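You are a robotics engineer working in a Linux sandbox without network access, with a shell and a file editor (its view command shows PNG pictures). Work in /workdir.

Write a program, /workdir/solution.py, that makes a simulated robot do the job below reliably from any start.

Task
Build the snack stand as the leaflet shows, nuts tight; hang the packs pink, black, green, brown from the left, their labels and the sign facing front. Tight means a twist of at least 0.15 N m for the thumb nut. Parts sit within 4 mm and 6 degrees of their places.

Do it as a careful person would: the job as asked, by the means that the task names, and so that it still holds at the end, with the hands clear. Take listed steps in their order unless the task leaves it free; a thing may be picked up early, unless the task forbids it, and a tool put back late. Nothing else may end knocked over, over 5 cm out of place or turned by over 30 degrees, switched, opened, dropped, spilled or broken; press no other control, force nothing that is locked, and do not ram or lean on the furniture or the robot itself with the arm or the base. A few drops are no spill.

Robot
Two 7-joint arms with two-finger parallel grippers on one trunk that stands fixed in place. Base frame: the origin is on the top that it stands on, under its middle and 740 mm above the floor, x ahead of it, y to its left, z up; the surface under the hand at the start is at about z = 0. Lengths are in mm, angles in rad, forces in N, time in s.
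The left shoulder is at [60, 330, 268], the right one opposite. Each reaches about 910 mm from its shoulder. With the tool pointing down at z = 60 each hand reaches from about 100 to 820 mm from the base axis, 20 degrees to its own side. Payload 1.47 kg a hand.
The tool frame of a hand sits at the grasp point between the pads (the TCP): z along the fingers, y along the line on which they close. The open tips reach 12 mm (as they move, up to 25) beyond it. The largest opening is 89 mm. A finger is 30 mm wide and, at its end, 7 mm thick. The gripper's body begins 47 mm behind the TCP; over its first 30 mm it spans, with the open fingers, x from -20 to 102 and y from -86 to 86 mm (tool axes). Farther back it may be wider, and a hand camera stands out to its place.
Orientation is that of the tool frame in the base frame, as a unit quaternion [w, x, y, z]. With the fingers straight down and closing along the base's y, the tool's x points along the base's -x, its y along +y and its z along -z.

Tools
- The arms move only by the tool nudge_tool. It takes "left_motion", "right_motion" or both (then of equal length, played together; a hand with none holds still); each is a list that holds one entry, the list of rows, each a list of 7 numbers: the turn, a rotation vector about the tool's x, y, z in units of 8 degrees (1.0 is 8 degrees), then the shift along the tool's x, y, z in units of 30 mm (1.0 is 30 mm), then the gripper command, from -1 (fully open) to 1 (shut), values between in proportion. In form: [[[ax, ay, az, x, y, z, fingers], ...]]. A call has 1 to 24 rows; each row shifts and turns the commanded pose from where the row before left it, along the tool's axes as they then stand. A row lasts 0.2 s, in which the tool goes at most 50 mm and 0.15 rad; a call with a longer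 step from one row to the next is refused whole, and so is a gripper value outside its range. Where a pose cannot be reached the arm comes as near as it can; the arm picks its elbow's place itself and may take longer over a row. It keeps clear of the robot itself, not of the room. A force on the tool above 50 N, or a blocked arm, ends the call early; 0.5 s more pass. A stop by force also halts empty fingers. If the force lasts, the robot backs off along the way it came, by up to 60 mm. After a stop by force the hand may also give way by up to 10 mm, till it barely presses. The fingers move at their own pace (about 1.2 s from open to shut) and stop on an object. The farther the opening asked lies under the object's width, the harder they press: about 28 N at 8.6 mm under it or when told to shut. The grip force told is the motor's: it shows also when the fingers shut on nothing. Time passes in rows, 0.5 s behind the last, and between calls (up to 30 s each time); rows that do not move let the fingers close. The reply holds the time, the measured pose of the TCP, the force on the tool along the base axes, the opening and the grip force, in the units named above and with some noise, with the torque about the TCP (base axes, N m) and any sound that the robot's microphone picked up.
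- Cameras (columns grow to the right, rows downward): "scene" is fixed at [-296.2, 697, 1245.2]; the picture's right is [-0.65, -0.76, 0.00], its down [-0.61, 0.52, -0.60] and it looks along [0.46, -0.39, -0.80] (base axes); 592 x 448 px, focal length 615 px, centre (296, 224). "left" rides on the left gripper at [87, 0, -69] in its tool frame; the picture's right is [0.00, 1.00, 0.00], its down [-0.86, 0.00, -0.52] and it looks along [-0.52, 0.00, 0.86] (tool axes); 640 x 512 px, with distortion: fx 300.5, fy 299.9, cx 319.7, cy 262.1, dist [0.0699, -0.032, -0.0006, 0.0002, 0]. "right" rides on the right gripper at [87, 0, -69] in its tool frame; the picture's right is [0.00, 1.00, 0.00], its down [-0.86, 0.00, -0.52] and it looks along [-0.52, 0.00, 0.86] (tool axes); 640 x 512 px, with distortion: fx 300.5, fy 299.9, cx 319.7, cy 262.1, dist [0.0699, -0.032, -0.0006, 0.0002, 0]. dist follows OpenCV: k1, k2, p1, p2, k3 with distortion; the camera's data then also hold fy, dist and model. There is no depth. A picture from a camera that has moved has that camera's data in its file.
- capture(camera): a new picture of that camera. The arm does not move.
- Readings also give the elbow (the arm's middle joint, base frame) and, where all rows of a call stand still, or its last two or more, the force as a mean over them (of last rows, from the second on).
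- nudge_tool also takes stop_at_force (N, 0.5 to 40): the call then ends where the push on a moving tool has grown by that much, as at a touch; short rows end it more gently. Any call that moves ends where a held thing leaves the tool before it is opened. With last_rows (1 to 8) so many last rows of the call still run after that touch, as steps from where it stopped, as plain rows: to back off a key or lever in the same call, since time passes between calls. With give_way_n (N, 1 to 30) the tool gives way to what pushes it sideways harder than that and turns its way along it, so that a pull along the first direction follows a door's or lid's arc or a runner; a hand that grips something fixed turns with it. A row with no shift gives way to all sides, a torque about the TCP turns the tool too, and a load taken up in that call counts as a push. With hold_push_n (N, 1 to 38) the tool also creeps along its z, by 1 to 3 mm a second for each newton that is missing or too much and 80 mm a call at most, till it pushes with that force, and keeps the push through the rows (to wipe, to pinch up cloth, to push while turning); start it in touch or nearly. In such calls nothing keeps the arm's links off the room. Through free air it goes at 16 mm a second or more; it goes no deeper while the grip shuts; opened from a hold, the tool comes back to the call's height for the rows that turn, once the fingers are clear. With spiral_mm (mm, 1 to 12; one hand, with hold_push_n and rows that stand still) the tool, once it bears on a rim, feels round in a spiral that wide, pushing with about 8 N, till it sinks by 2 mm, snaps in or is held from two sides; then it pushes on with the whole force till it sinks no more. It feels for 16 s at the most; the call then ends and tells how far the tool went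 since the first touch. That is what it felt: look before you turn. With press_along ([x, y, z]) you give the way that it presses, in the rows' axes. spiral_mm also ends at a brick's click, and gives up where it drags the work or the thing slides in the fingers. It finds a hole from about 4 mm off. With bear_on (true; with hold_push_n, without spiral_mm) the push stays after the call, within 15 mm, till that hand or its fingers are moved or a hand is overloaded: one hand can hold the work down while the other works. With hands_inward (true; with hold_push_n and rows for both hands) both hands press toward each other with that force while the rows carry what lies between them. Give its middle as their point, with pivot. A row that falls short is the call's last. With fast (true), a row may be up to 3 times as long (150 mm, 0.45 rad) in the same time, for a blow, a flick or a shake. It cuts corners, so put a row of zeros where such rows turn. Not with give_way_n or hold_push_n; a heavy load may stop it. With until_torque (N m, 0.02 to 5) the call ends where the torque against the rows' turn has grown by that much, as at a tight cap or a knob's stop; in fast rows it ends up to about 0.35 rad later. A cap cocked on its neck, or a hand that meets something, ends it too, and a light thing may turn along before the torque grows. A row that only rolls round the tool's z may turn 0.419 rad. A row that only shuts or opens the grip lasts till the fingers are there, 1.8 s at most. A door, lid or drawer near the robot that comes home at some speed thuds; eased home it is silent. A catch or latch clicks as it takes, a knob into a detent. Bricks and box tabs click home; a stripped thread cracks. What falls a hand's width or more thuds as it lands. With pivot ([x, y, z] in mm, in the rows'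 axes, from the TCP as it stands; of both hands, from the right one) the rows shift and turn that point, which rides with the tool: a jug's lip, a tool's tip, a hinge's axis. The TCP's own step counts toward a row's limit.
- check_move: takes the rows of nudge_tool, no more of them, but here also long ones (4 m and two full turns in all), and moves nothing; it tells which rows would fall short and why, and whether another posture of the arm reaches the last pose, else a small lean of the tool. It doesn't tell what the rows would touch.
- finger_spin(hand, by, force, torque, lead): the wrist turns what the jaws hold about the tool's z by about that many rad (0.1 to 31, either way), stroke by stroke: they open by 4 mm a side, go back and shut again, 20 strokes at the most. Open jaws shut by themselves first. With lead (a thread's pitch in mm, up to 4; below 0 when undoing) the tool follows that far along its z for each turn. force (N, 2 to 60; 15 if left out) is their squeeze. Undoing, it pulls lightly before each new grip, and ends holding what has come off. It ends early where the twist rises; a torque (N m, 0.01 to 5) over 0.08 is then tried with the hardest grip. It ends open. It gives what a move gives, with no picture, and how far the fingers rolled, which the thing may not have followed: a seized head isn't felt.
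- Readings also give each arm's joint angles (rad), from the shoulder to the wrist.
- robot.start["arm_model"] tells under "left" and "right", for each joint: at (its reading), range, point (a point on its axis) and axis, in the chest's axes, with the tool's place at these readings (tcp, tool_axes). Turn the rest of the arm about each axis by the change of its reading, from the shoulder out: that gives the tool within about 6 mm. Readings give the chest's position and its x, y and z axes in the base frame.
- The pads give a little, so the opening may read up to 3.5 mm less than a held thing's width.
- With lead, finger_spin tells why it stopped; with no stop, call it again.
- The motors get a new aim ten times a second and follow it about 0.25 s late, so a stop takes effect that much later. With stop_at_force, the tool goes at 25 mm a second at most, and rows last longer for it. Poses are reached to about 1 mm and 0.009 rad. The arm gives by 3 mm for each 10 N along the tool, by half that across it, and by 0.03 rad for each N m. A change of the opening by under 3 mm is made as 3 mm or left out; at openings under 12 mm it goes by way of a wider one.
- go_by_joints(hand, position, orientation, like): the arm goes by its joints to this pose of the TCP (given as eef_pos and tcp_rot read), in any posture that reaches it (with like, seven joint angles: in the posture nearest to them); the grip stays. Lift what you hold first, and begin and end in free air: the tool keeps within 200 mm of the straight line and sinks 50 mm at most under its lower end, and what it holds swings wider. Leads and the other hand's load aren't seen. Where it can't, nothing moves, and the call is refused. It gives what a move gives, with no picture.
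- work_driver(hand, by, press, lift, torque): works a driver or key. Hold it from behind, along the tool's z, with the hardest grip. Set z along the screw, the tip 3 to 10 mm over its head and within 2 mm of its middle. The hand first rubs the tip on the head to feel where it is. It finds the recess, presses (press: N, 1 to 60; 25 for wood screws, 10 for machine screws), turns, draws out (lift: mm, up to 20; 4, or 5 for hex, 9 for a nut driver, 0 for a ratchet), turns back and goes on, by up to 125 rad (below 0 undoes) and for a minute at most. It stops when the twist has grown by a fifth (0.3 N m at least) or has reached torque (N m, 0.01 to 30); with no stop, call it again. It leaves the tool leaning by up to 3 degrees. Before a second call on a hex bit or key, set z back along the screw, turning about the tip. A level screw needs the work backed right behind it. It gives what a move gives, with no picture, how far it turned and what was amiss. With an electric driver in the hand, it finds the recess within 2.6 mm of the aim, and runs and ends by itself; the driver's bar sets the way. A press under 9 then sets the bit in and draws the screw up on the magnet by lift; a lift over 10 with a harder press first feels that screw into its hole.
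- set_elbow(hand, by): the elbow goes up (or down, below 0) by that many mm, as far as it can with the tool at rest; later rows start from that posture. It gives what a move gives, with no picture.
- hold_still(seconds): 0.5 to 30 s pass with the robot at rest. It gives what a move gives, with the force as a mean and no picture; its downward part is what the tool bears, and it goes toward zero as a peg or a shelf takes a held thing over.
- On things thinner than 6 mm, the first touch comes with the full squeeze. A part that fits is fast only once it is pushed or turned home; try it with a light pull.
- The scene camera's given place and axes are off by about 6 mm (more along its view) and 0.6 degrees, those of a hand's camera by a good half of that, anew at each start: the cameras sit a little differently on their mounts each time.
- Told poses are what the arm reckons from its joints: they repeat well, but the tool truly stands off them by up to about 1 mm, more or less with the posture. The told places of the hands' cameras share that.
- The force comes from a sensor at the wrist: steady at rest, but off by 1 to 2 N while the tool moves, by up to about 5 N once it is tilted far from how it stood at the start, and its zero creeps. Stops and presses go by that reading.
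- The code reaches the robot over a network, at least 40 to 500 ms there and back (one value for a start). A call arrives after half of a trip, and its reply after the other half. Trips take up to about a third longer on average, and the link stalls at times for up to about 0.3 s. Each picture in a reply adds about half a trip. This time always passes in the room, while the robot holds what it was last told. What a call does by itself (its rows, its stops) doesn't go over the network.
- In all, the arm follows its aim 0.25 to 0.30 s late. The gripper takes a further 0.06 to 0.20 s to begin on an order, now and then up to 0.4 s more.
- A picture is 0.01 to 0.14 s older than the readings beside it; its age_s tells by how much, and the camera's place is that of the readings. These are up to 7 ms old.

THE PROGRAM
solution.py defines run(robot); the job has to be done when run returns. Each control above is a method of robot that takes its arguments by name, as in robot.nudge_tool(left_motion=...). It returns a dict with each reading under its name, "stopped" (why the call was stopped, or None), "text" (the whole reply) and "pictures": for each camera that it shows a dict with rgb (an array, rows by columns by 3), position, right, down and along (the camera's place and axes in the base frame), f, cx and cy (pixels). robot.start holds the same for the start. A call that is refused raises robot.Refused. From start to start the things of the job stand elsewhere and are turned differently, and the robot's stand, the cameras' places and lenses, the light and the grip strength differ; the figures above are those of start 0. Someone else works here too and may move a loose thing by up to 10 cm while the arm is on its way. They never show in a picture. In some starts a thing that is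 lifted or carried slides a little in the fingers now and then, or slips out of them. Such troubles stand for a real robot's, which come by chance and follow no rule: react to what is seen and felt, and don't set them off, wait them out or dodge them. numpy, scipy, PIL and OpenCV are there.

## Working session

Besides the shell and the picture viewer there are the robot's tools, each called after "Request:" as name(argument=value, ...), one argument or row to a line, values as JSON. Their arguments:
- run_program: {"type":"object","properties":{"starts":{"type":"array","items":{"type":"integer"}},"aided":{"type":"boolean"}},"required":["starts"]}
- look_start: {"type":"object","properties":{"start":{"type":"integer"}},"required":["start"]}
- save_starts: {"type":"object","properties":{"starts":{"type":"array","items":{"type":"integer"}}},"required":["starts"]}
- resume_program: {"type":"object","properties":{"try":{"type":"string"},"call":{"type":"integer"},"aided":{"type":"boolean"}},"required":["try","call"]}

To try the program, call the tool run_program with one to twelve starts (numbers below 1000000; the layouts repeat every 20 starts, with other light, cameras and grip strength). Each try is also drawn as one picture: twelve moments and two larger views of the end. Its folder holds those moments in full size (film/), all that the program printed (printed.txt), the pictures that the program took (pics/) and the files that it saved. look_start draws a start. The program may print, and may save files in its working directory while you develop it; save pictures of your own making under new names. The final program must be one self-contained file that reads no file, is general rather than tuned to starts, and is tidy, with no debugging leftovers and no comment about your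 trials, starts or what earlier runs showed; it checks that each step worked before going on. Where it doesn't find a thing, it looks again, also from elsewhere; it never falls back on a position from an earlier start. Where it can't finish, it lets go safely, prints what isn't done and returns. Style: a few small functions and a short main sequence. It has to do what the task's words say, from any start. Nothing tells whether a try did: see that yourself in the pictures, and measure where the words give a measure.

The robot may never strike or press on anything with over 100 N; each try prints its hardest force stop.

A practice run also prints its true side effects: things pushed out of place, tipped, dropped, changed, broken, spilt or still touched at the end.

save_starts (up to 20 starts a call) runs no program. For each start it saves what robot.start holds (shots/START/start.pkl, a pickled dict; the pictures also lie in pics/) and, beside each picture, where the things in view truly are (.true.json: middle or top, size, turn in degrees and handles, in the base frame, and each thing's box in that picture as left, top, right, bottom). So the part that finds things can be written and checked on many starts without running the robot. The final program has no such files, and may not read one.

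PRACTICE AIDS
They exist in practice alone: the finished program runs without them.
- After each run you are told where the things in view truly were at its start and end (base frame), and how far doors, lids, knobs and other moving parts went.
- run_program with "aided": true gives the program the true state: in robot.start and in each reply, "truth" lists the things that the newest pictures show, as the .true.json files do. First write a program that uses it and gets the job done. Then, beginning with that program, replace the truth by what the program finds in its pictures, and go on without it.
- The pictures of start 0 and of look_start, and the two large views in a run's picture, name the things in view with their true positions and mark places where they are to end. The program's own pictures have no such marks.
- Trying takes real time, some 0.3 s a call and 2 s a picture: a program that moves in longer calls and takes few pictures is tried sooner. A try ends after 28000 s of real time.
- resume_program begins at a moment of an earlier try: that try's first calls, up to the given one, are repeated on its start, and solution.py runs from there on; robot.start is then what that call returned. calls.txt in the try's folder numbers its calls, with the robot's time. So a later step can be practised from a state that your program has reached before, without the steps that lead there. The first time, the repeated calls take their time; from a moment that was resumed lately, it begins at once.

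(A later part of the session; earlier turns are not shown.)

```bash
cd /workdir && cat src/a_geom.py src/b_cam.py src/c_world.py
```

```text
import itertools

import cv2
import numpy as np
from scipy import ndimage
from scipy.optimize import least_squares
from scipy.spatial import ConvexHull
from scipy.spatial.distance import cdist
from scipy.spatial.transform import Rotation

X, Y, Z = np.eye(3)


# ---------------------------------------------------------------- poses (4 x 4, mm)

def frame(rot=np.eye(3), at=(0, 0, 0)):
    pose = np.eye(4)
    pose[:3, :3], pose[:3, 3] = rot, at
    return pose


def shift(x=0.0, y=0.0, z=0.0):
    return frame(at=(x, y, z))


def turn(axis, degrees):
    return frame(Rotation.from_rotvec(np.radians(degrees) * np.asarray(axis, float)).as_matrix())


def twist(six):
    """The pose for a shift (mm) and a rotation vector (degrees)."""
    return frame(Rotation.from_rotvec(np.radians(six[3:6])).as_matrix(), six[:3])


def untwist(pose):
    return np.r_[pose[:3, 3], np.degrees(Rotation.from_matrix(pose[:3, :3]).as_rotvec())]


def inv(pose):
    return frame(pose[:3, :3].T, -pose[:3, :3].T @ pose[:3, 3])


def apply(pose, points):
    return np.asarray(points, float) @ pose[:3, :3].T + pose[:3, 3]


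def flat(at, yaw=0.0):
    return frame(at=at) @ turn(Z, yaw)


def yaw_of(pose):
    return np.degrees(np.arctan2(pose[1, 0], pose[0, 0]))


def unit(vector):
    return vector / np.maximum(np.linalg.norm(vector, axis=-1, keepdims=True), 1e-9)


def norm(vector):
    return np.linalg.norm(vector, axis=-1)


def wrap(degrees):
    return (degrees + 180) % 360 - 180


DOWN = turn(Y, 180)


def pointing(at, yaw=0.0, pitch=0.0, roll=0.0):
    """A tool pose. At 0, 0, 0 it points down, with its camera on the robot's side."""
    return flat(at, yaw) @ DOWN @ turn(Y, pitch) @ turn(X, roll)


# ---------------------------------------------------------------- pictures

MOUNT = frame(Rotation.from_euler("ZXY", [90, -31.12, 0], degrees=True).as_matrix(), (86.7, 0, -69.2))


def tip_reach(opening):
    """How far the fingertips lie beyond the TCP."""
    return np.sqrt(55 ** 2 - (opening / 2 - 8.9) ** 2) - 30


class Picture:
    """A picture of a hand camera, with the lens and the place of the hand."""

    def __init__(self, data, tcp, opening, mount, screens=()):
        self.rgb = np.ascontiguousarray(data["rgb"], np.uint8)
        left, _, right = np.linalg.svd(np.c_[data["right"], data["down"], data["along"]])
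        self.tool = frame(left @ right @ MOUNT[:3, :3].T, tcp)
        self.pose = self.tool @ mount
        self.opening = opening
        self.focal = np.array([data["f"], data.get("fy", data["f"])])
        self.centre = np.array([data["cx"], data["cy"]])
        self.dist = np.array(data.get("dist", np.zeros(5)), float)
        some = self.rgb.reshape(-1, 3)[::7].astype(np.float32)
        grey = some[(np.ptp(some, axis=1) < 0.3 * some.max(1)) & (np.abs(some.max(1) - 142) < 73)]
        self.even = self.rgb / (np.median(grey, 0) if len(grey) > 500 else np.float32(135))
        self.masks, self.screens = {}, [(None, self.tool, finger_solids(opening)), *screens]

    def distort(self, plane):
        k1, k2, p1, p2, k3 = self.dist
        x, y = plane[..., 0], plane[..., 1]
        r2 = np.minimum(x * x + y * y, 2.2)
        gain = 1 + r2 * (k1 + r2 * (k2 + r2 * k3))
        return np.stack([x * gain + 2 * p1 * x * y + p2 * (r2 + 2 * x * x),
                         y * gain + p1 * (r2 + 2 * y * y) + 2 * p2 * x * y], -1)

    def pixels(self, points):
        local = (np.asarray(points, float) - self.pose[:3, 3]) @ self.pose[:3, :3]
        return self.distort(local[..., :2] / np.maximum(local[..., 2:], 1.0)) * self.focal + self.centre

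    def local_rays(self, pixels):
        seen = (np.asarray(pixels, float) - self.centre) / self.focal
        plane = seen.copy()
        for _ in range(6):
            plane += seen - self.distort(plane)
        return unit(np.concatenate([plane, np.ones_like(plane[..., :1])], -1))

    def rays(self, pixels):
        return self.local_rays(pixels) @ self.pose[:3, :3].T

    def at_height(self, pixels, z):
        rays = self.rays(pixels)
        return self.pose[:3, 3] + rays * (z - self.pose[2, 3]) / np.minimum(rays[..., 2:], -1e-3)


def sample(image, pixels):
    """The image's values (last axis: its channels) between its pixels."""
    spots = np.asarray(pixels, np.float32).reshape(len(pixels), -1, 2)
    values = cv2.remap(image, spots, None, cv2.INTER_LINEAR, borderMode=cv2.BORDER_REPLICATE)
    return values.reshape(*np.shape(pixels)[:-1], -1)


def find_edges(image, pixels, normals, reach, tint=None):
    """Where the tint (or any colour) changes most steeply along each normal: the offsets (px) and the steps' heights."""
    offsets = np.arange(-reach - 1.5, reach + 1.51, 0.5)
    along = normals[:, ::-1] * [-1, 1]
    profile = sum(sample(image, (pixels + side * along)[:, None] + offsets[:, None] * normals[:, None])
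                  for side in (-1, 0, 1)) / 3
    slope = (profile[:, :-4] + profile[:, 1:-3] - profile[:, 3:-1] - profile[:, 4:]) / 1.3
    slope = 2.5 * norm(slope) if tint is None else slope @ np.asarray(tint, float)
    offsets, rows = offsets[2:-2], np.arange(len(pixels))
    best = (np.tanh(slope) * np.exp(-0.5 * (offsets / reach) ** 2)).argmax(1)
    for _ in range(3):
        best = np.clip(best, 1, len(offsets) - 2)
        before, peak, after = (slope[rows, best + step] for step in (-1, 0, 1))
        found = offsets[best] + 0.5 * np.clip(0.5 * (before - after) / np.minimum(before - 2 * peak + after, -1e-6), -1, 1)
        best = best + np.argmax([before, peak, after], 0) - 1
    return found, peak


# ---------------------------------------------------------------- calibration of a hand camera

FINGER_EDGES = (  # from, to (x, y from the pad, z from the tip), outward, number of points
    ((15.5, 3, -1.9), (15.4, 6, -1.8), Z, 4),
    ((16.4, 6.3, -1.9), (16.6, 6.4, -17.8), Y, 10),
    ((8.5, 13.3, -18.2), (8.4, 13.55, -38.5), Y, 12),
    ((11.3, 0.73, -0.8), (-11.7, 0.63, -1.2), -Y, 10),
    ((-13.9, 0.64, -4), (-14.3, 0.6, -34.1), -Y, 12),
)


def finger_outline(picture):
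    """Points on the fingers' outline (base frame) with their normals in the picture."""
    points, normals = [], []
    for start, end, outward, count in FINGER_EDGES:
        for mirror in ((1, 1, 1), (1, -1, 1)):
            line = (np.linspace(start, end, count) + (0, picture.opening / 2, tip_reach(picture.opening))) * mirror
            pixels = picture.pixels(apply(picture.tool, line))
            normal = unit(pixels[-1] - pixels[0])[::-1] * [-1, 1]
            away = picture.pixels(apply(picture.tool, line[0] + outward * mirror)) - pixels[0]
            points.append(apply(picture.tool, line))
            normals.append(np.tile(normal * np.sign(normal @ away), (count, 1)))
    return np.vstack(points), np.vstack(normals)


def shared_spots(pictures):
    """Rays (camera axes) to spots that two of the pictures share: first, second, ray, ray."""
    sift, found, pairs = cv2.SIFT_create(2000, contrastThreshold=0.02, enable_precise_upscale=True), [], []
    for picture in pictures:
        spots, codes = sift.detectAndCompute(cv2.cvtColor(picture.rgb, cv2.COLOR_RGB2GRAY), None)
        found.append((picture.local_rays([spot.pt for spot in spots]), codes))
    for i, j in itertools.combinations(range(len(pictures)), 2):
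        one, two = pictures[i].pose, pictures[j].pose
        for best, second in cv2.BFMatcher().knnMatch(found[i][1], found[j][1], 2):
            if best.distance < 0.7 * second.distance:
                a, b = found[i][0][best.queryIdx], found[j][0][best.trainIdx]
                system, gap = np.c_[one[:3, :3] @ a, -two[:3, :3] @ b], two[:3, 3] - one[:3, 3]
                depths = np.linalg.lstsq(system, gap, rcond=None)[0]
                if norm(system @ depths - gap) < 14 and 150 < depths.min() and depths.max() < 800:
                    pairs.append(np.r_[i, j, a, b])
    return np.reshape(pairs, (-1, 8))


def calibrate(finger_pictures, scene_pictures):
    """The camera's place on the hand, from the fingers' outline and from spots seen out of several poses."""
    spots = shared_spots(scene_pictures)
    first, second = spots[:, 0].astype(int), spots[:, 1].astype(int)
    tools = np.array([picture.tool for picture in scene_pictures])

    def mount_all(error):
        for picture in finger_pictures + scene_pictures:
            picture.pose = picture.tool @ MOUNT @ twist(error)

    def contrast(error):
        mount_all(error)
        total = 0.0
        for picture, (points, normals) in zip(finger_pictures, outlines):
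            outer, inner = (sample(picture.even, picture.pixels(points) + side * normals).mean(1) for side in (2, -2))
            total += np.clip(outer - inner, -0.3, 0.3).sum()
        return total

    def misfit(error):
        mount_all(error)
        edges = [(((picture.pixels(points) - target) * normals).sum(1) + error[6]) * weight
                 for picture, (points, normals), (target, weight) in zip(finger_pictures, outlines, targets)]
        poses = tools @ MOUNT @ twist(error)
        a = np.einsum("nij,nj->ni", poses[first, :3, :3], spots[:, 2:5])
        b = np.einsum("nij,nj->ni", poses[second, :3, :3], spots[:, 5:8])
        gap = unit(poses[first, :3, 3] - poses[second, :3, 3])
        skew = (np.cross(a, b) * gap).sum(1) / np.hypot(norm(np.cross(a, gap)), norm(np.cross(b, gap)))
        return np.concatenate(edges + [300 * skew, error / [20, 20, 20, 2, 2, 2, 3]])

    outlines = [finger_outline(picture) for picture in finger_pictures]
    steps = np.arange(-9, 9.1, 1.5)
    error = max((np.r_[x, y, 2 * z, 0, 0, 0, 0] for x in steps for y in steps for z in steps[3:-3]), key=contrast)
    for reach in (5, 3, 2):
        mount_all(error)
        targets = []
        for picture, (points, normals) in zip(finger_pictures, outlines):
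            offsets, step = find_edges(picture.even, picture.pixels(points), normals, reach, (-1.5, -1.5, -1.5))
            targets.append((picture.pixels(points) + offsets[:, None] * normals, np.clip(step, 0, 1)))
        error = least_squares(misfit, error, loss="cauchy", f_scale=reach / 4).x
    mount_all(error)
    return MOUNT @ twist(error)


# ---------------------------------------------------------------- solids and clearance

class Solid:
    """A convex body: its corners, the planes of its faces and its edges."""

    def __init__(self, corners):
        self.corners = np.array(corners, float)
        hull = ConvexHull(self.corners)
        planes, face = np.unique(hull.equations.round(4), axis=0, return_inverse=True)
        pairs = [(i, j) for i, others in enumerate(hull.neighbors) for j in others if face[i] < face[j]]
        self.normals, self.offsets = planes[:, :3], planes[:, 3]
        self.edges = self.corners[[np.intersect1d(*hull.simplices[[i, j]]) for i, j in pairs]]
        self.edge_faces, self.middle = face[np.array(pairs)], self.corners.mean(0)
        self.radius = norm(self.corners - self.middle).max()

    def entry(self, eye, points):
        """How far along the way from the eye to each point the ray enters the body (1: at the point; inf: never)."""
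        height, rate = self.normals @ eye + self.offsets, (points - eye) @ self.normals.T
        crossing = -height / np.where(np.abs(rate) < 1e-9, 1e-9, rate)
        enter, leave = np.where(rate < 0, crossing, 0).max(1), np.where(rate >= 0, crossing, np.inf).min(1)
        return np.where(enter < leave, enter, np.inf)

    def outline(self, eye, spacing):
        """Points about so far apart on the body's outline as the eye sees it, and the outward direction at each."""
        front = (self.normals @ eye + self.offsets > 0)[self.edge_faces]
        edges = self.edges[front[:, 0] != front[:, 1]]
        way = edges[:, 1] - edges[:, 0]
        ends = np.r_[0, np.cumsum(norm(np.cross(way, unit(edges.mean(1) - eye))))]
        count = max(10, int(ends[-1] / spacing))
        index, part = np.divmod(np.interp((np.arange(count) + 0.5) * ends[-1] / count, ends, np.arange(len(ends))), 1)
        index = index.astype(int)
        points = edges[index, 0] + way[index] * part[:, None]
        outward = unit(np.cross(way[index], points - eye))
        return points, outward * np.sign(((points - self.middle) * outward).sum(1, keepdims=True))


def box(x0, x1, y0, y1, z0, z1):
    return Solid(list(itertools.product((x0, x1), (y0, y1), (z0, z1))))


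def rod(start, end, radius, sides=20):
    axis = unit(np.subtract(end, start))
    across = unit(np.cross(axis, X if abs(axis[0]) < 0.7 else Y))
    angles = np.linspace(0, 2 * np.pi, sides, endpoint=False)[:, None]
    ring = radius * (np.cos(angles) * across + np.sin(angles) * np.cross(axis, across))
    return Solid(np.vstack([ring + start, ring + end]))


def disc(x, y, z, radius):
    return rod((x, y, z - 0.1), (x, y, z), radius)


def joined(*solids):
    return Solid(np.vstack([solid.corners for solid in solids]))


def mirrored(*solids, flip=(1, -1, 1)):
    return [*solids] + [Solid(solid.corners * flip) for solid in solids]


def finger_solids(opening):
    """The fingers, their links and the gripper's body, in the tool frame."""
    gap, tip = opening / 2, tip_reach(opening)
    root = box(-15, 15, gap + 3, gap + 20, tip - 52, tip - 39)
    return [box(-38, 38, -60, 60, -150, -66)] + mirrored(
        box(-16, 16, gap, gap + 7, tip - 39, tip), box(-11, 11, gap + 7, gap + 13.5, tip - 50, tip - 13),
        joined(root, box(-15, 15, gap + 12, gap + 34, tip - 69, tip - 55)), joined(root, box(-15, 15, 12, 44, -90, -70)))


def hand_balls(opening):
    """The gripper and its camera as balls (x, y, z, radius) in the tool frame."""
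    gap, tip = opening / 2, tip_reach(opening)
    swing = np.arcsin((gap - 8.9) / 55)
    side = [(x, gap + y, tip - z, 1.0) for x in (-15, -7.5, 0, 7.5, 15) for y in (1, 6) for z in (1, 7, 14, 24, 37)]
    side += [(x, gap + 9.5, tip - z, 4.0) for x in (-7, 7) for z in (16, 26, 36)]
    side += [(x, gap + y, tip - z, 9.0) for x in (-8, 8) for y, z in ((12, 46), (19, 54), (26, 62))]
    side += [(0, 35 + length * np.sin(swing + lead), length * np.cos(swing + lead) - 92, 7.0)
             for length, lead in ((51, 0.2), (51, 0.42), (39, 0.42))]
    side += [(x, y, -59, 13.0) for x in (-9, 21) for y in (14, 40)]
    side += [(5, 25, -85, 30.0), (2, 18, -120, 38.0), (93, 4, -80, 21.0), (-44, 10, -92, 17.0), (-44, 10, -110, 17.0)]
    middle = [(0, 0, -150, 46.0), (68, 0, -100, 12.0), (50, 0, -115, 12.0)]
    return np.array(side + [(x, -y, z, r) for x, y, z, r in side] + middle)


def placed(pose, balls):
    return np.c_[apply(pose, balls[:, :3]), balls[:, 3]]


def solids_of(shape):
    return [solid for _, solids in shape for solid in solids]


class Thing:
    """Something in the room: its shape (paints with their solids) and where it rests, or else how hands hold it."""

    def __init__(self, name, shape, pose=None):
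        self.name, self.shape, self.rest, self.grips = name, shape, pose, {}
        self.solids = solids_of(shape)
        self.bounds = np.array([(solid.corners.min(0), solid.corners.max(0)) for solid in self.solids])

    @property
    def pose(self):
        return next((arm.aim @ grip for arm, grip in self.grips.items()), self.rest)

    def balls(self):
        """Points (radius 0) spread through its solids' boxes."""
        return np.array([point for low, high in self.bounds for point in itertools.product(
            *(np.linspace(a, b, int((b - a) / 14) + 2) for a, b in zip(low, high)), [0.0])])

    def distance(self, points, reach=110.0):
        """How far the points lie from its solids' boxes, up to the reach."""
        local = (self.pose[:3, :3].T @ (points.reshape(-1, 3) - self.pose[:3, 3]).T).astype(np.float32)
        low, high = self.bounds.astype(np.float32).transpose(1, 2, 0)[..., None]
        near = ((local > low.min(1) - reach) & (local < high.max(1) + reach)).all(0)
        local, gaps = np.compress(near, local, 1)[:, None], np.full(len(near), reach)
        outside = np.maximum(low - local, local - high)
        gaps[near] = (np.sqrt((np.maximum(outside, 0) ** 2).sum(0)) + np.minimum(outside.max(0), 0)).min(0)
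        return gaps.reshape(points.shape[:-1])


def clearance(room, balls, ignore=()):
    """The gap between each ball and the nearest of the things that rest in the room."""
    return np.min([thing.distance(balls[..., :3]) for thing in room
                   if thing.rest is not None and not thing.grips and thing not in ignore], 0) - balls[..., 3]


# ---------------------------------------------------------------- arm kinematics

def stages(start, end, step, angle=7.0):
    """How many steps of at most so many mm and degrees lead from start to end."""
    change = untwist(inv(start) @ end)
    return int(max(1, np.ceil(norm(change[:3]) / step), np.ceil(norm(change[3:]) / angle)))


def between(start, end, count):
    """So many poses along the straight way from start (left out) to end."""
    spin, way = untwist(inv(start) @ end)[3:], end[:3, 3] - start[:3, 3]
    return [frame(at=way * k / count) @ start @ twist(np.r_[0, 0, 0, spin * k / count]) for k in range(1, count + 1)]


class Chain:
    """The joints of one arm. All methods work on many postures at once."""

    def __init__(self, model, chest):
        self.zero, self.limits = np.array(model["at"]), np.array(model["range"])
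        self.limits[3, 1] -= 0.06  # a fully folded elbow would swing out sideways
        self.points, self.axes = apply(chest, model["point"]), unit(np.array(model["axis"]) @ chest[:3, :3].T)
        left, _, right = np.linalg.svd(np.array(model["tool_axes"]).T)
        self.tool = chest @ frame(left @ right, model["tcp"])

    def forward(self, joints):
        """The tool's poses and the joints' points and axes."""
        rot, at, points, axes = np.tile(np.eye(3), (len(joints), 1, 1)), np.zeros((len(joints), 3)), [], []
        for point, axis, angles in zip(self.points, self.axes, (joints - self.zero).T[..., None, None]):
            points.append(rot @ point + at)
            axes.append(rot @ axis)
            cross = np.cross(np.eye(3), axis)
            rot = rot @ (np.eye(3) + np.sin(angles) * cross + (1 - np.cos(angles)) * (cross @ cross))
            at = points[-1] - rot @ point
        poses = np.tile(np.eye(4), (len(joints), 1, 1))
        poses[:, :3, :3], poses[:, :3, 3] = rot, at
        return poses @ self.tool, np.stack(points, 1), np.stack(axes, 1)

    def solve(self, pose, joints, steps=8, weights=np.ones(7)):
        """The postures nearest to these that reach the pose, and which of them got there."""
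        joints = np.array(joints, float)
        for _ in range(steps):
            tools, points, axes = self.forward(joints)
            error = np.c_[(pose[:3, 3] - tools[:, :3, 3]) / 300,
                          Rotation.from_matrix(pose[:3, :3] @ tools[:, :3, :3].transpose(0, 2, 1)).as_rotvec()]
            if np.abs(error).max() < 2e-3:
                break
            slope = np.concatenate([np.cross(axes, tools[:, None, :3, 3] - points) / 300, axes], 2) * weights[:, None]
            change = (slope @ np.linalg.solve(slope.transpose(0, 2, 1) @ slope + 1e-3 * np.eye(6), error[..., None]))
            joints += change[..., 0] * weights / np.maximum(1, np.abs(change).max(1) / 0.5)
        return joints, np.abs(error).max(1) < 4e-3

    def slack(self, joints):
        return np.minimum(joints - self.limits[:, 0], self.limits[:, 1] - joints).min(-1)

    def postures(self, pose):
        """Different postures for one pose, within the joints' ranges."""
        way = pose[:3, 3] - 150 * pose[:3, 2] - self.points[0]
        heading = np.arctan2(way[1], way[0]) * np.sign(self.axes[0, 2])
        seeds = [(heading + swing, -0.3, -swing, 2.1, wrist, 1.3, 0)
                 for swing in (0, -0.25, 0.25, -0.5, 0.5, -0.8, 0.8, -1.1, 1.1) for wrist in (0, -1.2, 1.2)]
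        joints, reached = self.solve(pose, seeds, 30, np.array([0.15, 1, 1, 1, 1, 1, 1]))
        joints[:, ::2] = np.radians(wrap(np.degrees(joints[:, ::2])))
        joints = joints[reached & (self.slack(joints) > 0.03) & (np.abs(joints[:, 4]) < 2.2) & (joints[:, 5] > 0)]
        return joints[np.unique(np.round(joints / 0.15), axis=0, return_index=True)[1]]

    def balls(self, joints, hand):
        """Balls for the upper arm (first four), the forearm and wrist (next seven) and the hand."""
        tools, points, axes = self.forward(joints)
        shoulder, top, elbow, wrist, flange = (points[:, k] for k in (1, 2, 3, 4, 6))
        root = wrist + axes[:, 4] * ((elbow - wrist) * axes[:, 4]).sum(1, keepdims=True)
        links = [(shoulder + (top - shoulder) * part, 58) for part in (0.35, 0.65, 0.9)] + [(elbow, 68)]
        links += [(root + (wrist - root) * part, radius) for part, radius in ((0.15, 52), (0.35, 48), (0.55, 46), (0.78, 50))]
        links += [(wrist, 58), (flange + 80 * -tools[:, :3, 2], 50), (flange + 30 * -tools[:, :3, 2], 44)]
        arm = np.stack([np.c_[centre, np.full(len(joints), radius)] for centre, radius in links], 1)
        centres = np.einsum("nij,kj->nki", tools[:, :3, :3], hand[:, :3]) + tools[:, None, :3, 3]
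        return np.concatenate([arm, np.dstack([centres, np.tile(hand[:, 3], (len(joints), 1))])], 1)
```

```bash
cd /workdir && cat src/d_arm.py src/e_fit.py src/f_parts.py
```

```text
# ---------------------------------------------------------------- moving the arms

class Failed(Exception):
    """A step did not work out."""


class Arm:
    """One arm with its gripper and its camera."""

    def __init__(self, robot, side, reading, room):
        self.robot, self.side, self.reading, self.room = robot, side, reading, room
        self.chain = Chain(reading["arm_model"][side], frame(np.array(reading["chest axes"]).T, reading["chest position"]))
        self.aim, self.asked = self.pose, self.width
        self.mount, self.other = MOUNT, None

    @property
    def pose(self):
        w, x, y, z = self.reading[self.side + "_tcp_rot"]
        return frame(Rotation.from_quat([x, y, z, w]).as_matrix(), self.reading[self.side + "_eef_pos"])

    @property
    def here(self):
        """The pose as measured in place and as asked in turn: the wrist's small error of turn outlasts straight moves."""
        return frame(self.aim[:3, :3], self.pose[:3, 3])

    @property
    def joints(self):
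        return np.array(self.reading[self.side + "_joint angles"])

    @property
    def width(self):
        return self.reading[self.side + "_grip_width"]

    @property
    def force(self):
        return np.array(self.reading[self.side + "_ft_force"])

    @property
    def torque(self):
        return np.array(self.reading[self.side + "_wrist_torque"])

    def call(self, control, **arguments):
        """Runs a control of the robot and tells why it stopped, if it did."""
        self.reading.update(getattr(self.robot, control)(**arguments))
        return self.reading["stopped"]

    def capture(self):
        screens = [(thing, thing.pose, thing.solids) for thing in self.room if thing.pose is not None and thing.shape[0][0]]
        screens.append((None, self.other.pose, finger_solids(self.other.width)))
        data = self.robot.capture(camera=self.side)["pictures"][self.side]
        return Picture(data, self.pose[:3, 3], self.width, self.mount, screens)

    def move(self, pose, step=30.0, **options):
        return move({self: pose}, step, **options)

    def grip(self, opening):
        play({self: [(self.aim, opening)]})

    def balls(self):
        """The hand and what it holds, in the tool frame."""
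        return np.vstack([placed(thing.grips[self], thing.balls()) for thing in self.room if self in thing.grips]
                         + [hand_balls(self.width)])

    def gaps(self, joints):
        """The clearance of each posture to the room, the other arm and the arm's own column."""
        balls = self.chain.balls(joints, self.balls())
        other = self.other.chain.balls(self.other.joints[None], self.other.balls())[0]
        other = other[(other[:, 3] > 5) | (np.arange(len(other)) % 5 == 0)]
        own, far = (np.array([(*arm.chain.points[0][:2], z, radius) for z in range(0, 271, 30)])
                    for arm, radius in ((self, 77), (self.other, 62)))
        gaps = clearance(self.room, balls).min(1)
        for mine, theirs in ((balls, np.vstack([other, far]) + (0, 0, 0, 15)), (balls[:, 8:], own)):
            apart = cdist(mine[..., :3].reshape(-1, 3), theirs[:, :3]) - theirs[:, 3]
            gaps = np.minimum(gaps, (apart.min(1).reshape(len(joints), -1) - mine[..., 3]).min(1))
        return gaps

    def choices(self, pose, then=(), margin=3.0):
        """Postures for the pose, best first, from which the straight moves to the next poses work too."""
        start = joints = self.chain.postures(pose)
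        if not len(start):
            return start
        good, slack = self.gaps(start) > margin, self.chain.slack(start)
        for before, after in zip((pose, *then), then):
            for point in between(before, after, stages(before, after, 30.0)):
                joints, reached = self.chain.solve(point, joints)
                slack, good = np.minimum(slack, self.chain.slack(joints)), good & reached
            good &= clearance(self.room, self.chain.balls(joints, np.zeros((0, 4)))).min(1) > margin
        cost = (np.abs(start[:, 2]) + 0.3 * np.abs(start[:, 4]) + 0.25 * np.abs(start - self.joints).sum(1)
                + 8 * np.maximum(0, 0.3 - slack))
        order = np.argsort(cost)
        return start[order[(good & (slack > 0.04))[order]]]

    def is_clear(self, start, end, margin, upright):
        """Whether the straight way in joint space is free, and keeps the tool's lean where that is asked."""
        way = np.linspace(start, end, int(np.abs(end - start).max() / 0.05) + 3)
        tools = self.chain.forward(way)[0]
        if upright and -tools[:, 2, 2].max() < np.cos(np.arccos(-tools[[0, -1], 2, 2].max()) + np.radians(20)):
            return False
        from_ends = np.minimum(norm(tools[:, :3, 3] - tools[0, :3, 3]), norm(tools[:, :3, 3] - tools[-1, :3, 3]))
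        needed = np.minimum(margin, self.gaps(way[[0, -1]]).min() - 1.5 + 0.15 * from_ends)
        return all((self.gaps(way[k::4]) >= needed[k::4]).all() for k in (2, 0, 1, 3) if k < len(way))

    def raised(self, joints):
        """The posture and some like it with the hand higher."""
        pose, found = self.chain.forward(joints[None])[0][0], [joints]
        for height in range(30, 331, 30):
            joints, reached = self.chain.solve(shift(z=height) @ pose, np.atleast_2d(joints))
            if not reached[0] or self.chain.slack(joints[0]) < 0.02:
                break
            found += [joints[0]] if height in (60, 150, 240, 330) else []
        return found

    def route(self, goal, margin, upright):
        """Postures that lead to the goal through free air, or None."""
        starts, ends = self.raised(self.joints), self.raised(goal)
        starts = [joints for k, joints in enumerate(starts) if k == 0 or self.is_clear(starts[0], joints, margin, upright)]
        ends = [joints for k, joints in enumerate(ends) if k == 0 or self.is_clear(joints, goal, margin, upright)]
        for i, j in sorted(itertools.product(range(len(starts)), range(len(ends))), key=sum):
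            if self.is_clear(starts[i], ends[j], margin, upright):
                return [starts[i]] * (i > 0) + [ends[j]] * (j > 0) + [goal]
        dice = np.random.default_rng(0)
        for spread in np.linspace(0.1, 0.8, 80):
            start, end = starts[dice.integers(len(starts))], ends[dice.integers(len(ends))]
            via = (start + end) / 2 + dice.normal(0, spread, 7)
            tool = self.chain.forward(via[None])[0][0]
            if self.chain.slack(via) > 0.1 and self.gaps(via[None])[0] > margin + 10 and (not upright or tool[2, 2] < -0.9) \
                    and self.is_clear(start, via, margin, upright) and self.is_clear(via, end, margin, upright):
                return [start, via, end, goal]
        return None

    def swing(self, goal, pose=None):
        """Goes to a posture by the joints, in legs short enough for the robot to accept them."""
        start = self.joints
        tools, span = self.chain.forward(np.linspace(start, goal, 9))[0], np.abs(goal - start).max()
        bulge = tools[:, :3, 3] - np.linspace(tools[0, :3, 3], tools[-1, :3, 3], 9)
        if pose is None and span < 0.03:
            return
        if norm(bulge).max() < 130 and tools[:, 2, 3].min() > tools[[0, -1], 2, 3].min() - 30:
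            end = tools[-1] if pose is None else pose
            x, y, z, w = map(float, Rotation.from_matrix(end[:3, :3]).as_quat())
            try:
                stopped = self.call("go_by_joints", hand=self.side, position=end[:3, 3].tolist(),
                                    orientation=[w, x, y, z], like=goal.tolist())
            except self.robot.Refused:
                if span < 0.25:
                    raise
            else:
                self.aim = self.pose if stopped else end
                if stopped:
                    raise Failed(f"the {self.side} arm was stopped on its way: {stopped}")
                return
        self.swing((start + goal) / 2)
        self.swing(goal, pose)

    def travel(self, pose, then=(), margin=15.0, upright=False):
        """Goes to the pose through free air, in a posture that suits the moves after it. Tells whether it could."""
        for goal in self.choices(pose, then)[:5]:
            legs = self.route(goal, margin, upright)
            if legs:
                try:
                    for leg in legs[:-1]:
                        self.swing(leg)
                    self.swing(goal, pose)
                    return True
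                except self.robot.Refused:
                    continue
        return False


def nearest_on(way, pose):
    """The pose on a way of straight pieces that is nearest to this one."""
    found = []
    for start, end in zip(way, way[1:]):
        piece, got = (np.r_[other[:3, 3] - start[:3, 3], untwist(inv(start) @ other)[3:]] for other in (end, pose))
        piece *= np.clip(piece @ got / max(piece @ piece, 1e-6), 0 if found else -20, 1)
        found.append((norm(got - piece), frame(at=piece[:3]) @ start @ twist(np.r_[0, 0, 0, piece[3:]])))
    return min(found, key=lambda entry: entry[0])[1]


def play(motions, **options):
    """Plays each arm's (pose, opening) steps as rows, together, and tells why they stopped, if they did."""
    leader = next(iter(motions))
    for first in range(0, len(motions[leader]), 24):
        ways, rows = {}, {}
        for arm, steps in motions.items():
            poses, openings = zip(*steps[first:first + 24])
            ways[arm], arm.asked = (arm.aim, *poses), openings[-1]
            changes = np.array([untwist(inv(before) @ after) for before, after in zip(ways[arm], poses)])
            rows[arm.side + "_motion"] = [np.c_[changes[:, 3:] / 8, changes[:, :3] / 30, 1 - np.array(openings) / 44.5].tolist()]
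        stopped = leader.call("nudge_tool", **rows, **options)
        for arm, way in ways.items():
            arm.aim = nearest_on(way, arm.pose) if stopped else way[-1]
            off = untwist(inv(arm.aim) @ arm.pose)
            if norm(off[:3]) > 2.5 + 0.5 * norm(arm.force) or norm(off[3:]) > 1.5 + 3 * norm(arm.torque):
                note("re-based", off)
                arm.aim = arm.pose
        if stopped:
            return stopped
    return None


def move(goals, step=30.0, **options):
    """Moves hands straight to their goals, together."""
    count = max(stages(arm.aim, goal, step) for arm, goal in goals.items())
    return play({arm: [(pose, arm.asked) for pose in between(arm.aim, goal, count)] for arm, goal in goals.items()}, **options)


def viewing(target, distance, yaw, lean=0.0, above=15.0):
    """The tool pose whose camera sees the target clear of the fingers, along a ray that leans so far from the plumb."""
    pose = pointing((0, 0, 0), yaw, 31.1 - above - lean)
    ray = flat((0, 0, 0), yaw)[:3, :3] @ (np.sin(np.radians(lean)), 0, -np.cos(np.radians(lean)))
    return frame(pose[:3, :3], np.asarray(target) - distance * ray - apply(pose, MOUNT[:3, 3]))


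# ---------------------------------------------------------------- finding things in pictures

PAINTS = {  # the tint that falls at its outline; its ranges of red / green, blue / green and brightness (the table: 1)
    "red": ((2, -4, 2), (2.3, 30), (0.5, 2.2), (0.15, 1.2)),
    "pink": ((2.5, -5, 2.5), (1.9, 3.3), (1.05, 1.6), (0.35, 1.1)),
    "green": ((-2, 4, -3), (0.2, 0.7), (0.1, 0.6), (0.25, 1.0)),
    "brown": ((0, -1.5, -2.5), (1.35, 1.85), (0.45, 0.75), (0.25, 0.56)),
    "black": ((-1.5, -1.5, -1.5), (0.85, 1.3), (0.72, 1.2), (0.0, 0.33)),
    "dark": ((-1.5, -1.5, -1.5), (0.85, 1.25), (0.75, 1.2), (0.0, 0.6)),
    "teak": ((4, -1, -3), (1.33, 1.7), (0.52, 0.82), (0.5, 1.2)),
    "pine": ((3, 0, -3), (1.12, 1.32), (0.55, 0.85), (0.6, 1.8)),
    "orange": ((3, -1, -4), (1.45, 2.0), (0.1, 0.52), (0.45, 1.4)),
    "white": ((0, 0, 3), (0.9, 1.1), (0.88, 1.1), (1.28, 3.0)),
    "light": ((1, 1, 1),),
    "any": (None,),
}


def mask_of(picture, paint):
    """Two layers: the pixels of that paint, and those that the fingers leave free."""
    if paint not in picture.masks:
        smooth = cv2.GaussianBlur(picture.even, (0, 0), 0.8) + 0.01
        values = (smooth[..., 0] / smooth[..., 1], smooth[..., 2] / smooth[..., 1], smooth.mean(2))
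        mask = np.all([(low < value) & (value < high) for value, (low, high) in zip(values, PAINTS[paint][1:])], 0)
        free = cv2.copyMakeBorder(np.ones(np.subtract(mask.shape, 2), np.uint8), 1, 1, 1, 1, cv2.BORDER_CONSTANT)
        for solid in finger_solids(picture.opening)[1:]:
            hull = cv2.convexHull(picture.pixels(apply(picture.tool, solid.corners)).round().astype(np.int32))
            cv2.fillConvexPoly(free, hull, 0)
            cv2.polylines(free, [hull], True, 0, 5)
        picture.masks[paint] = np.dstack([mask * free, free]).astype(np.float32)
    return picture.masks[paint]


TABLE = np.dstack(np.meshgrid(np.arange(60.0, 680, 2), np.arange(-700.0, 700, 2), indexing="ij"))


def blobs(pictures, paint, heights, lengths, share=0.52):
    """Poses on the table, y along the length, where that share of the pictures has a patch of the paint at such a height."""
    plan = np.zeros(TABLE.shape[:2], np.uint8)
    for height in heights:
        points = np.dstack([TABLE, np.full(TABLE.shape[:2], height)])
        votes = sum(sample(mask_of(picture, paint), picture.pixels(points)) for picture in pictures)
        plan |= votes[..., 0] > np.maximum(share * votes[..., 1], 0.8)
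    plan, found = cv2.morphologyEx(plan, cv2.MORPH_CLOSE, np.ones((9, 9) if lengths[0] > 40 else (3, 3))), []
    for contour in cv2.findContours(plan, cv2.RETR_EXTERNAL, cv2.CHAIN_APPROX_NONE)[0]:
        (x, y), size, angle = cv2.minAreaRect(TABLE[contour[:, 0, 1], contour[:, 0, 0]].astype(np.float32))
        if lengths[0] < max(size) < lengths[1]:
            found.append(flat((x, y, 0), (angle + 90 * (size[0] > size[1]) + 90) % 180 - 90))
    return found


def visible_outline(thing, pose, picture, spacing):
    """For each paint of the thing, the points of its outline (own frame) that show, and their normals in the picture."""
    eye = apply(inv(pose), picture.pose[:3, 3])
    spacing *= max(min(norm(solid.corners - eye).min() for solid in thing.solids), 80) / picture.focal[0]
    for paint, solids in (entry for entry in thing.shape if entry[0]):
        points, outward = (np.vstack(column) for column in zip(*(solid.outline(eye, spacing) for solid in solids)))
        beside, far = points + outward * norm(points - eye)[:, None] / picture.focal[0], norm(points - eye)
        world, pixels = apply(pose, beside), picture.pixels(apply(pose, points))
        rays = unit(world - picture.pose[:3, 3])
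        shows = (rays @ picture.pose[:3, 2] > 0.58) & (np.abs(pixels - (320, 256)) < (312, 248)).all(1)
        for solid in thing.solids:
            shows &= solid.entry(eye, beside) > (1e6 if solid in solids else 1 - 2.5 / far)
        for owner, place, screens in picture.screens if shows.any() else ():
            back = inv(place)
            start = apply(back, picture.pose[:3, 3])
            for solid in screens if owner is not thing else ():
                way = place[:3, :3] @ (solid.middle - start)
                if (rays @ way).max() ** 2 > way @ way - solid.radius ** 2:
                    shows &= solid.entry(start, apply(back, world)) > 1 - 2 / far
        if shows.any():
            yield paint, points[shows], unit(picture.pixels(world[shows]) - pixels[shows])


def fit(thing, prior, pictures, slack, about=np.eye(4), reaches=(6, 4, 2.5, 2), spacing=3.0):
    """The pose near the prior whose outline matches the pictures, and the share of the outline that is then found.

    slack tells how far the prior may be off (mm, degrees), along and about the axes of a frame on the thing."""
    def changed(six):
        return prior @ about @ twist(six) @ inv(about)

    change, score = np.zeros(7), 0.0
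    firmness = np.diag(1 / np.r_[slack, 0.3] ** 2)
    for reach in reaches:
        pose, slopes, gaps, weights = changed(change), [], [], []
        nearby = [changed(change + 0.05 * step) for step in np.eye(7)[:6]]
        for picture in pictures:
            for paint, points, normals in visible_outline(thing, pose, picture, spacing):
                pixels = picture.pixels(apply(pose, points))
                offsets, steps = find_edges(picture.even, pixels, normals, reach, PAINTS[paint][0])
                moved = picture.pixels([apply(other, points) for other in nearby])
                slopes.append(np.c_[((moved - pixels) * normals).sum(2).T / 0.05, np.ones(len(points))])
                gaps.append(offsets + slopes[-1][:, :6] @ change[:6])
                weights.append(np.clip((steps - 0.15) / 0.6, 0, 1))
        if sum(map(len, gaps)) < 8:
            return prior, 0.0
        slopes, gaps, weights = np.vstack(slopes), np.concatenate(gaps), np.concatenate(weights)
        for scale in np.array([1, 0.6, 0.4, 0.3, 0.3]) * reach:
            trust = weights / (1 + ((gaps - slopes @ change) / scale) ** 2) ** 2
            change = np.linalg.solve((slopes.T * trust) @ slopes + firmness, slopes.T @ (trust * gaps))
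        score = (weights * np.exp(-0.5 * (gaps - slopes @ change) ** 2)).sum() / (len(gaps) + 8)
    return changed(change), score


def best_fit(thing, guesses, pictures, slack, about=np.eye(4)):
    """The best of the fits that begin at the guesses."""
    rough = sorted((fit(thing, guess, pictures, slack, about, (10, 6, 3), 6.0) for guess in guesses), key=lambda found: -found[1])
    return max([fit(thing, pose, pictures, slack, about) for pose, _ in rough[:4]] + [(np.eye(4), 0.0)],
               key=lambda found: found[1])


# ---------------------------------------------------------------- the parts (x to the back, y to the left, z up)

SOCKETS = [shift(22.5, y, 36) for y in (190, -190)]
HOLES = [shift(0, y, 0) for y in (190, -190)]
NOTCHES = [shift(0, y, 3.7) for y in (125.5, 42, -42, -125.5)]
POST_STANDS = [shift(0, y, 4) for y in (32, -32)]

SOCKET = [("any", [disc(0, 0, 0, 13)]), ("dark", [disc(0, 0, 0.1, 8.1)])]
BASE = [("teak", [box(-55, 55, -215, 215, 0, 22)]), ("dark", mirrored(disc(22.5, 190, 36, 8.1)))]
BOARD = [("pine", [box(-246, 21, -65, 65, 0, 4), box(-21, 21, -65, 65, 4, 36), box(-67, -61, -60, 60, 4, 30),
                   box(-142, -136, -60, 60, 4, 30)])]
POST = [("any", [rod((0, 0, 0), (0, 0, 172), 8), joined(rod((0, 0, 172), (0, 0, 190.5), 3), disc(0, 0, 193, 2.1))]),
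        ("any", [disc(0, 0, 172.1, 8)])]
RAIL = [("white", [box(-2.9, 2.9, -170, 170, 0, 23), box(-2.9, 2.9, -32, 32, 0, 28)] + mirrored(
    box(-2.9, 2.9, 52, 115.5, 0, 28), box(-2.9, 2.9, 135.5, 170, 0, 28), box(-13.8, 13.8, 170, 205.8, 0, 8),
    box(15.4, 25.7, 148, 166, 0, 30), box(2.9, 15.4, 148, 166, 0, 4))), ("dark", mirrored(disc(0, 190, 8.1, 3.4)))]
SIGN = [("orange", [box(-2, 2, -161, 161, 0, 90)])]
NUT = [("dark", [rod((0, 0, 0), (0, 0, 12), 12.8)]), ("black", [disc(0, 0, 12.1, 3)])]
CHEEK = joined(box(3.7, 7.3, -8.3, 8.3, 3, 19.3), box(5.6, 7.3, -8.3, 8.3, 0, 19.3))
PRONG = [rod((-7.3, 0, 7.9), (-41, 0, 7.9), 1.4, 10), rod((-41, 0, 7.9), (-50, 0, 14.2), 1.4, 10)]
HOOK = [("red", [box(-7.3, 7.3, -8.3, 8.3, 19.3, 30.6)] + mirrored(CHEEK, flip=(-1, 1, 1))), ("any", PRONG)]
LEAFLET = [("white", [box(0, 3, -210, 210, 0, 297)])]
WALLS = [(None, [box(-200, 900, -900, 900, -100, 0), box(680, 900, -900, 900, 0, 1200), box(430, 900, -900, 900, 730, 1200),
                 box(-65, 60, -55, 55, 0, 130), box(-60, 40, -35, 35, 0, 800), box(-80, 160, -70, 70, 760, 1100)])]


def pack_shape(paint):
    """A pack, from the middle of the hole in its header."""
    return [(paint, [box(-1.5, 1.5, -37.7, 37.7, -21, 11.5)]), ("any", [rod((-0.1, 0, 0), (0.1, 0, 0), 6.7)]),
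            (None, [joined(box(-1, 1, -37, 37, -133, -23), box(-17, 17, -30, 30, -125, -60))])]
```

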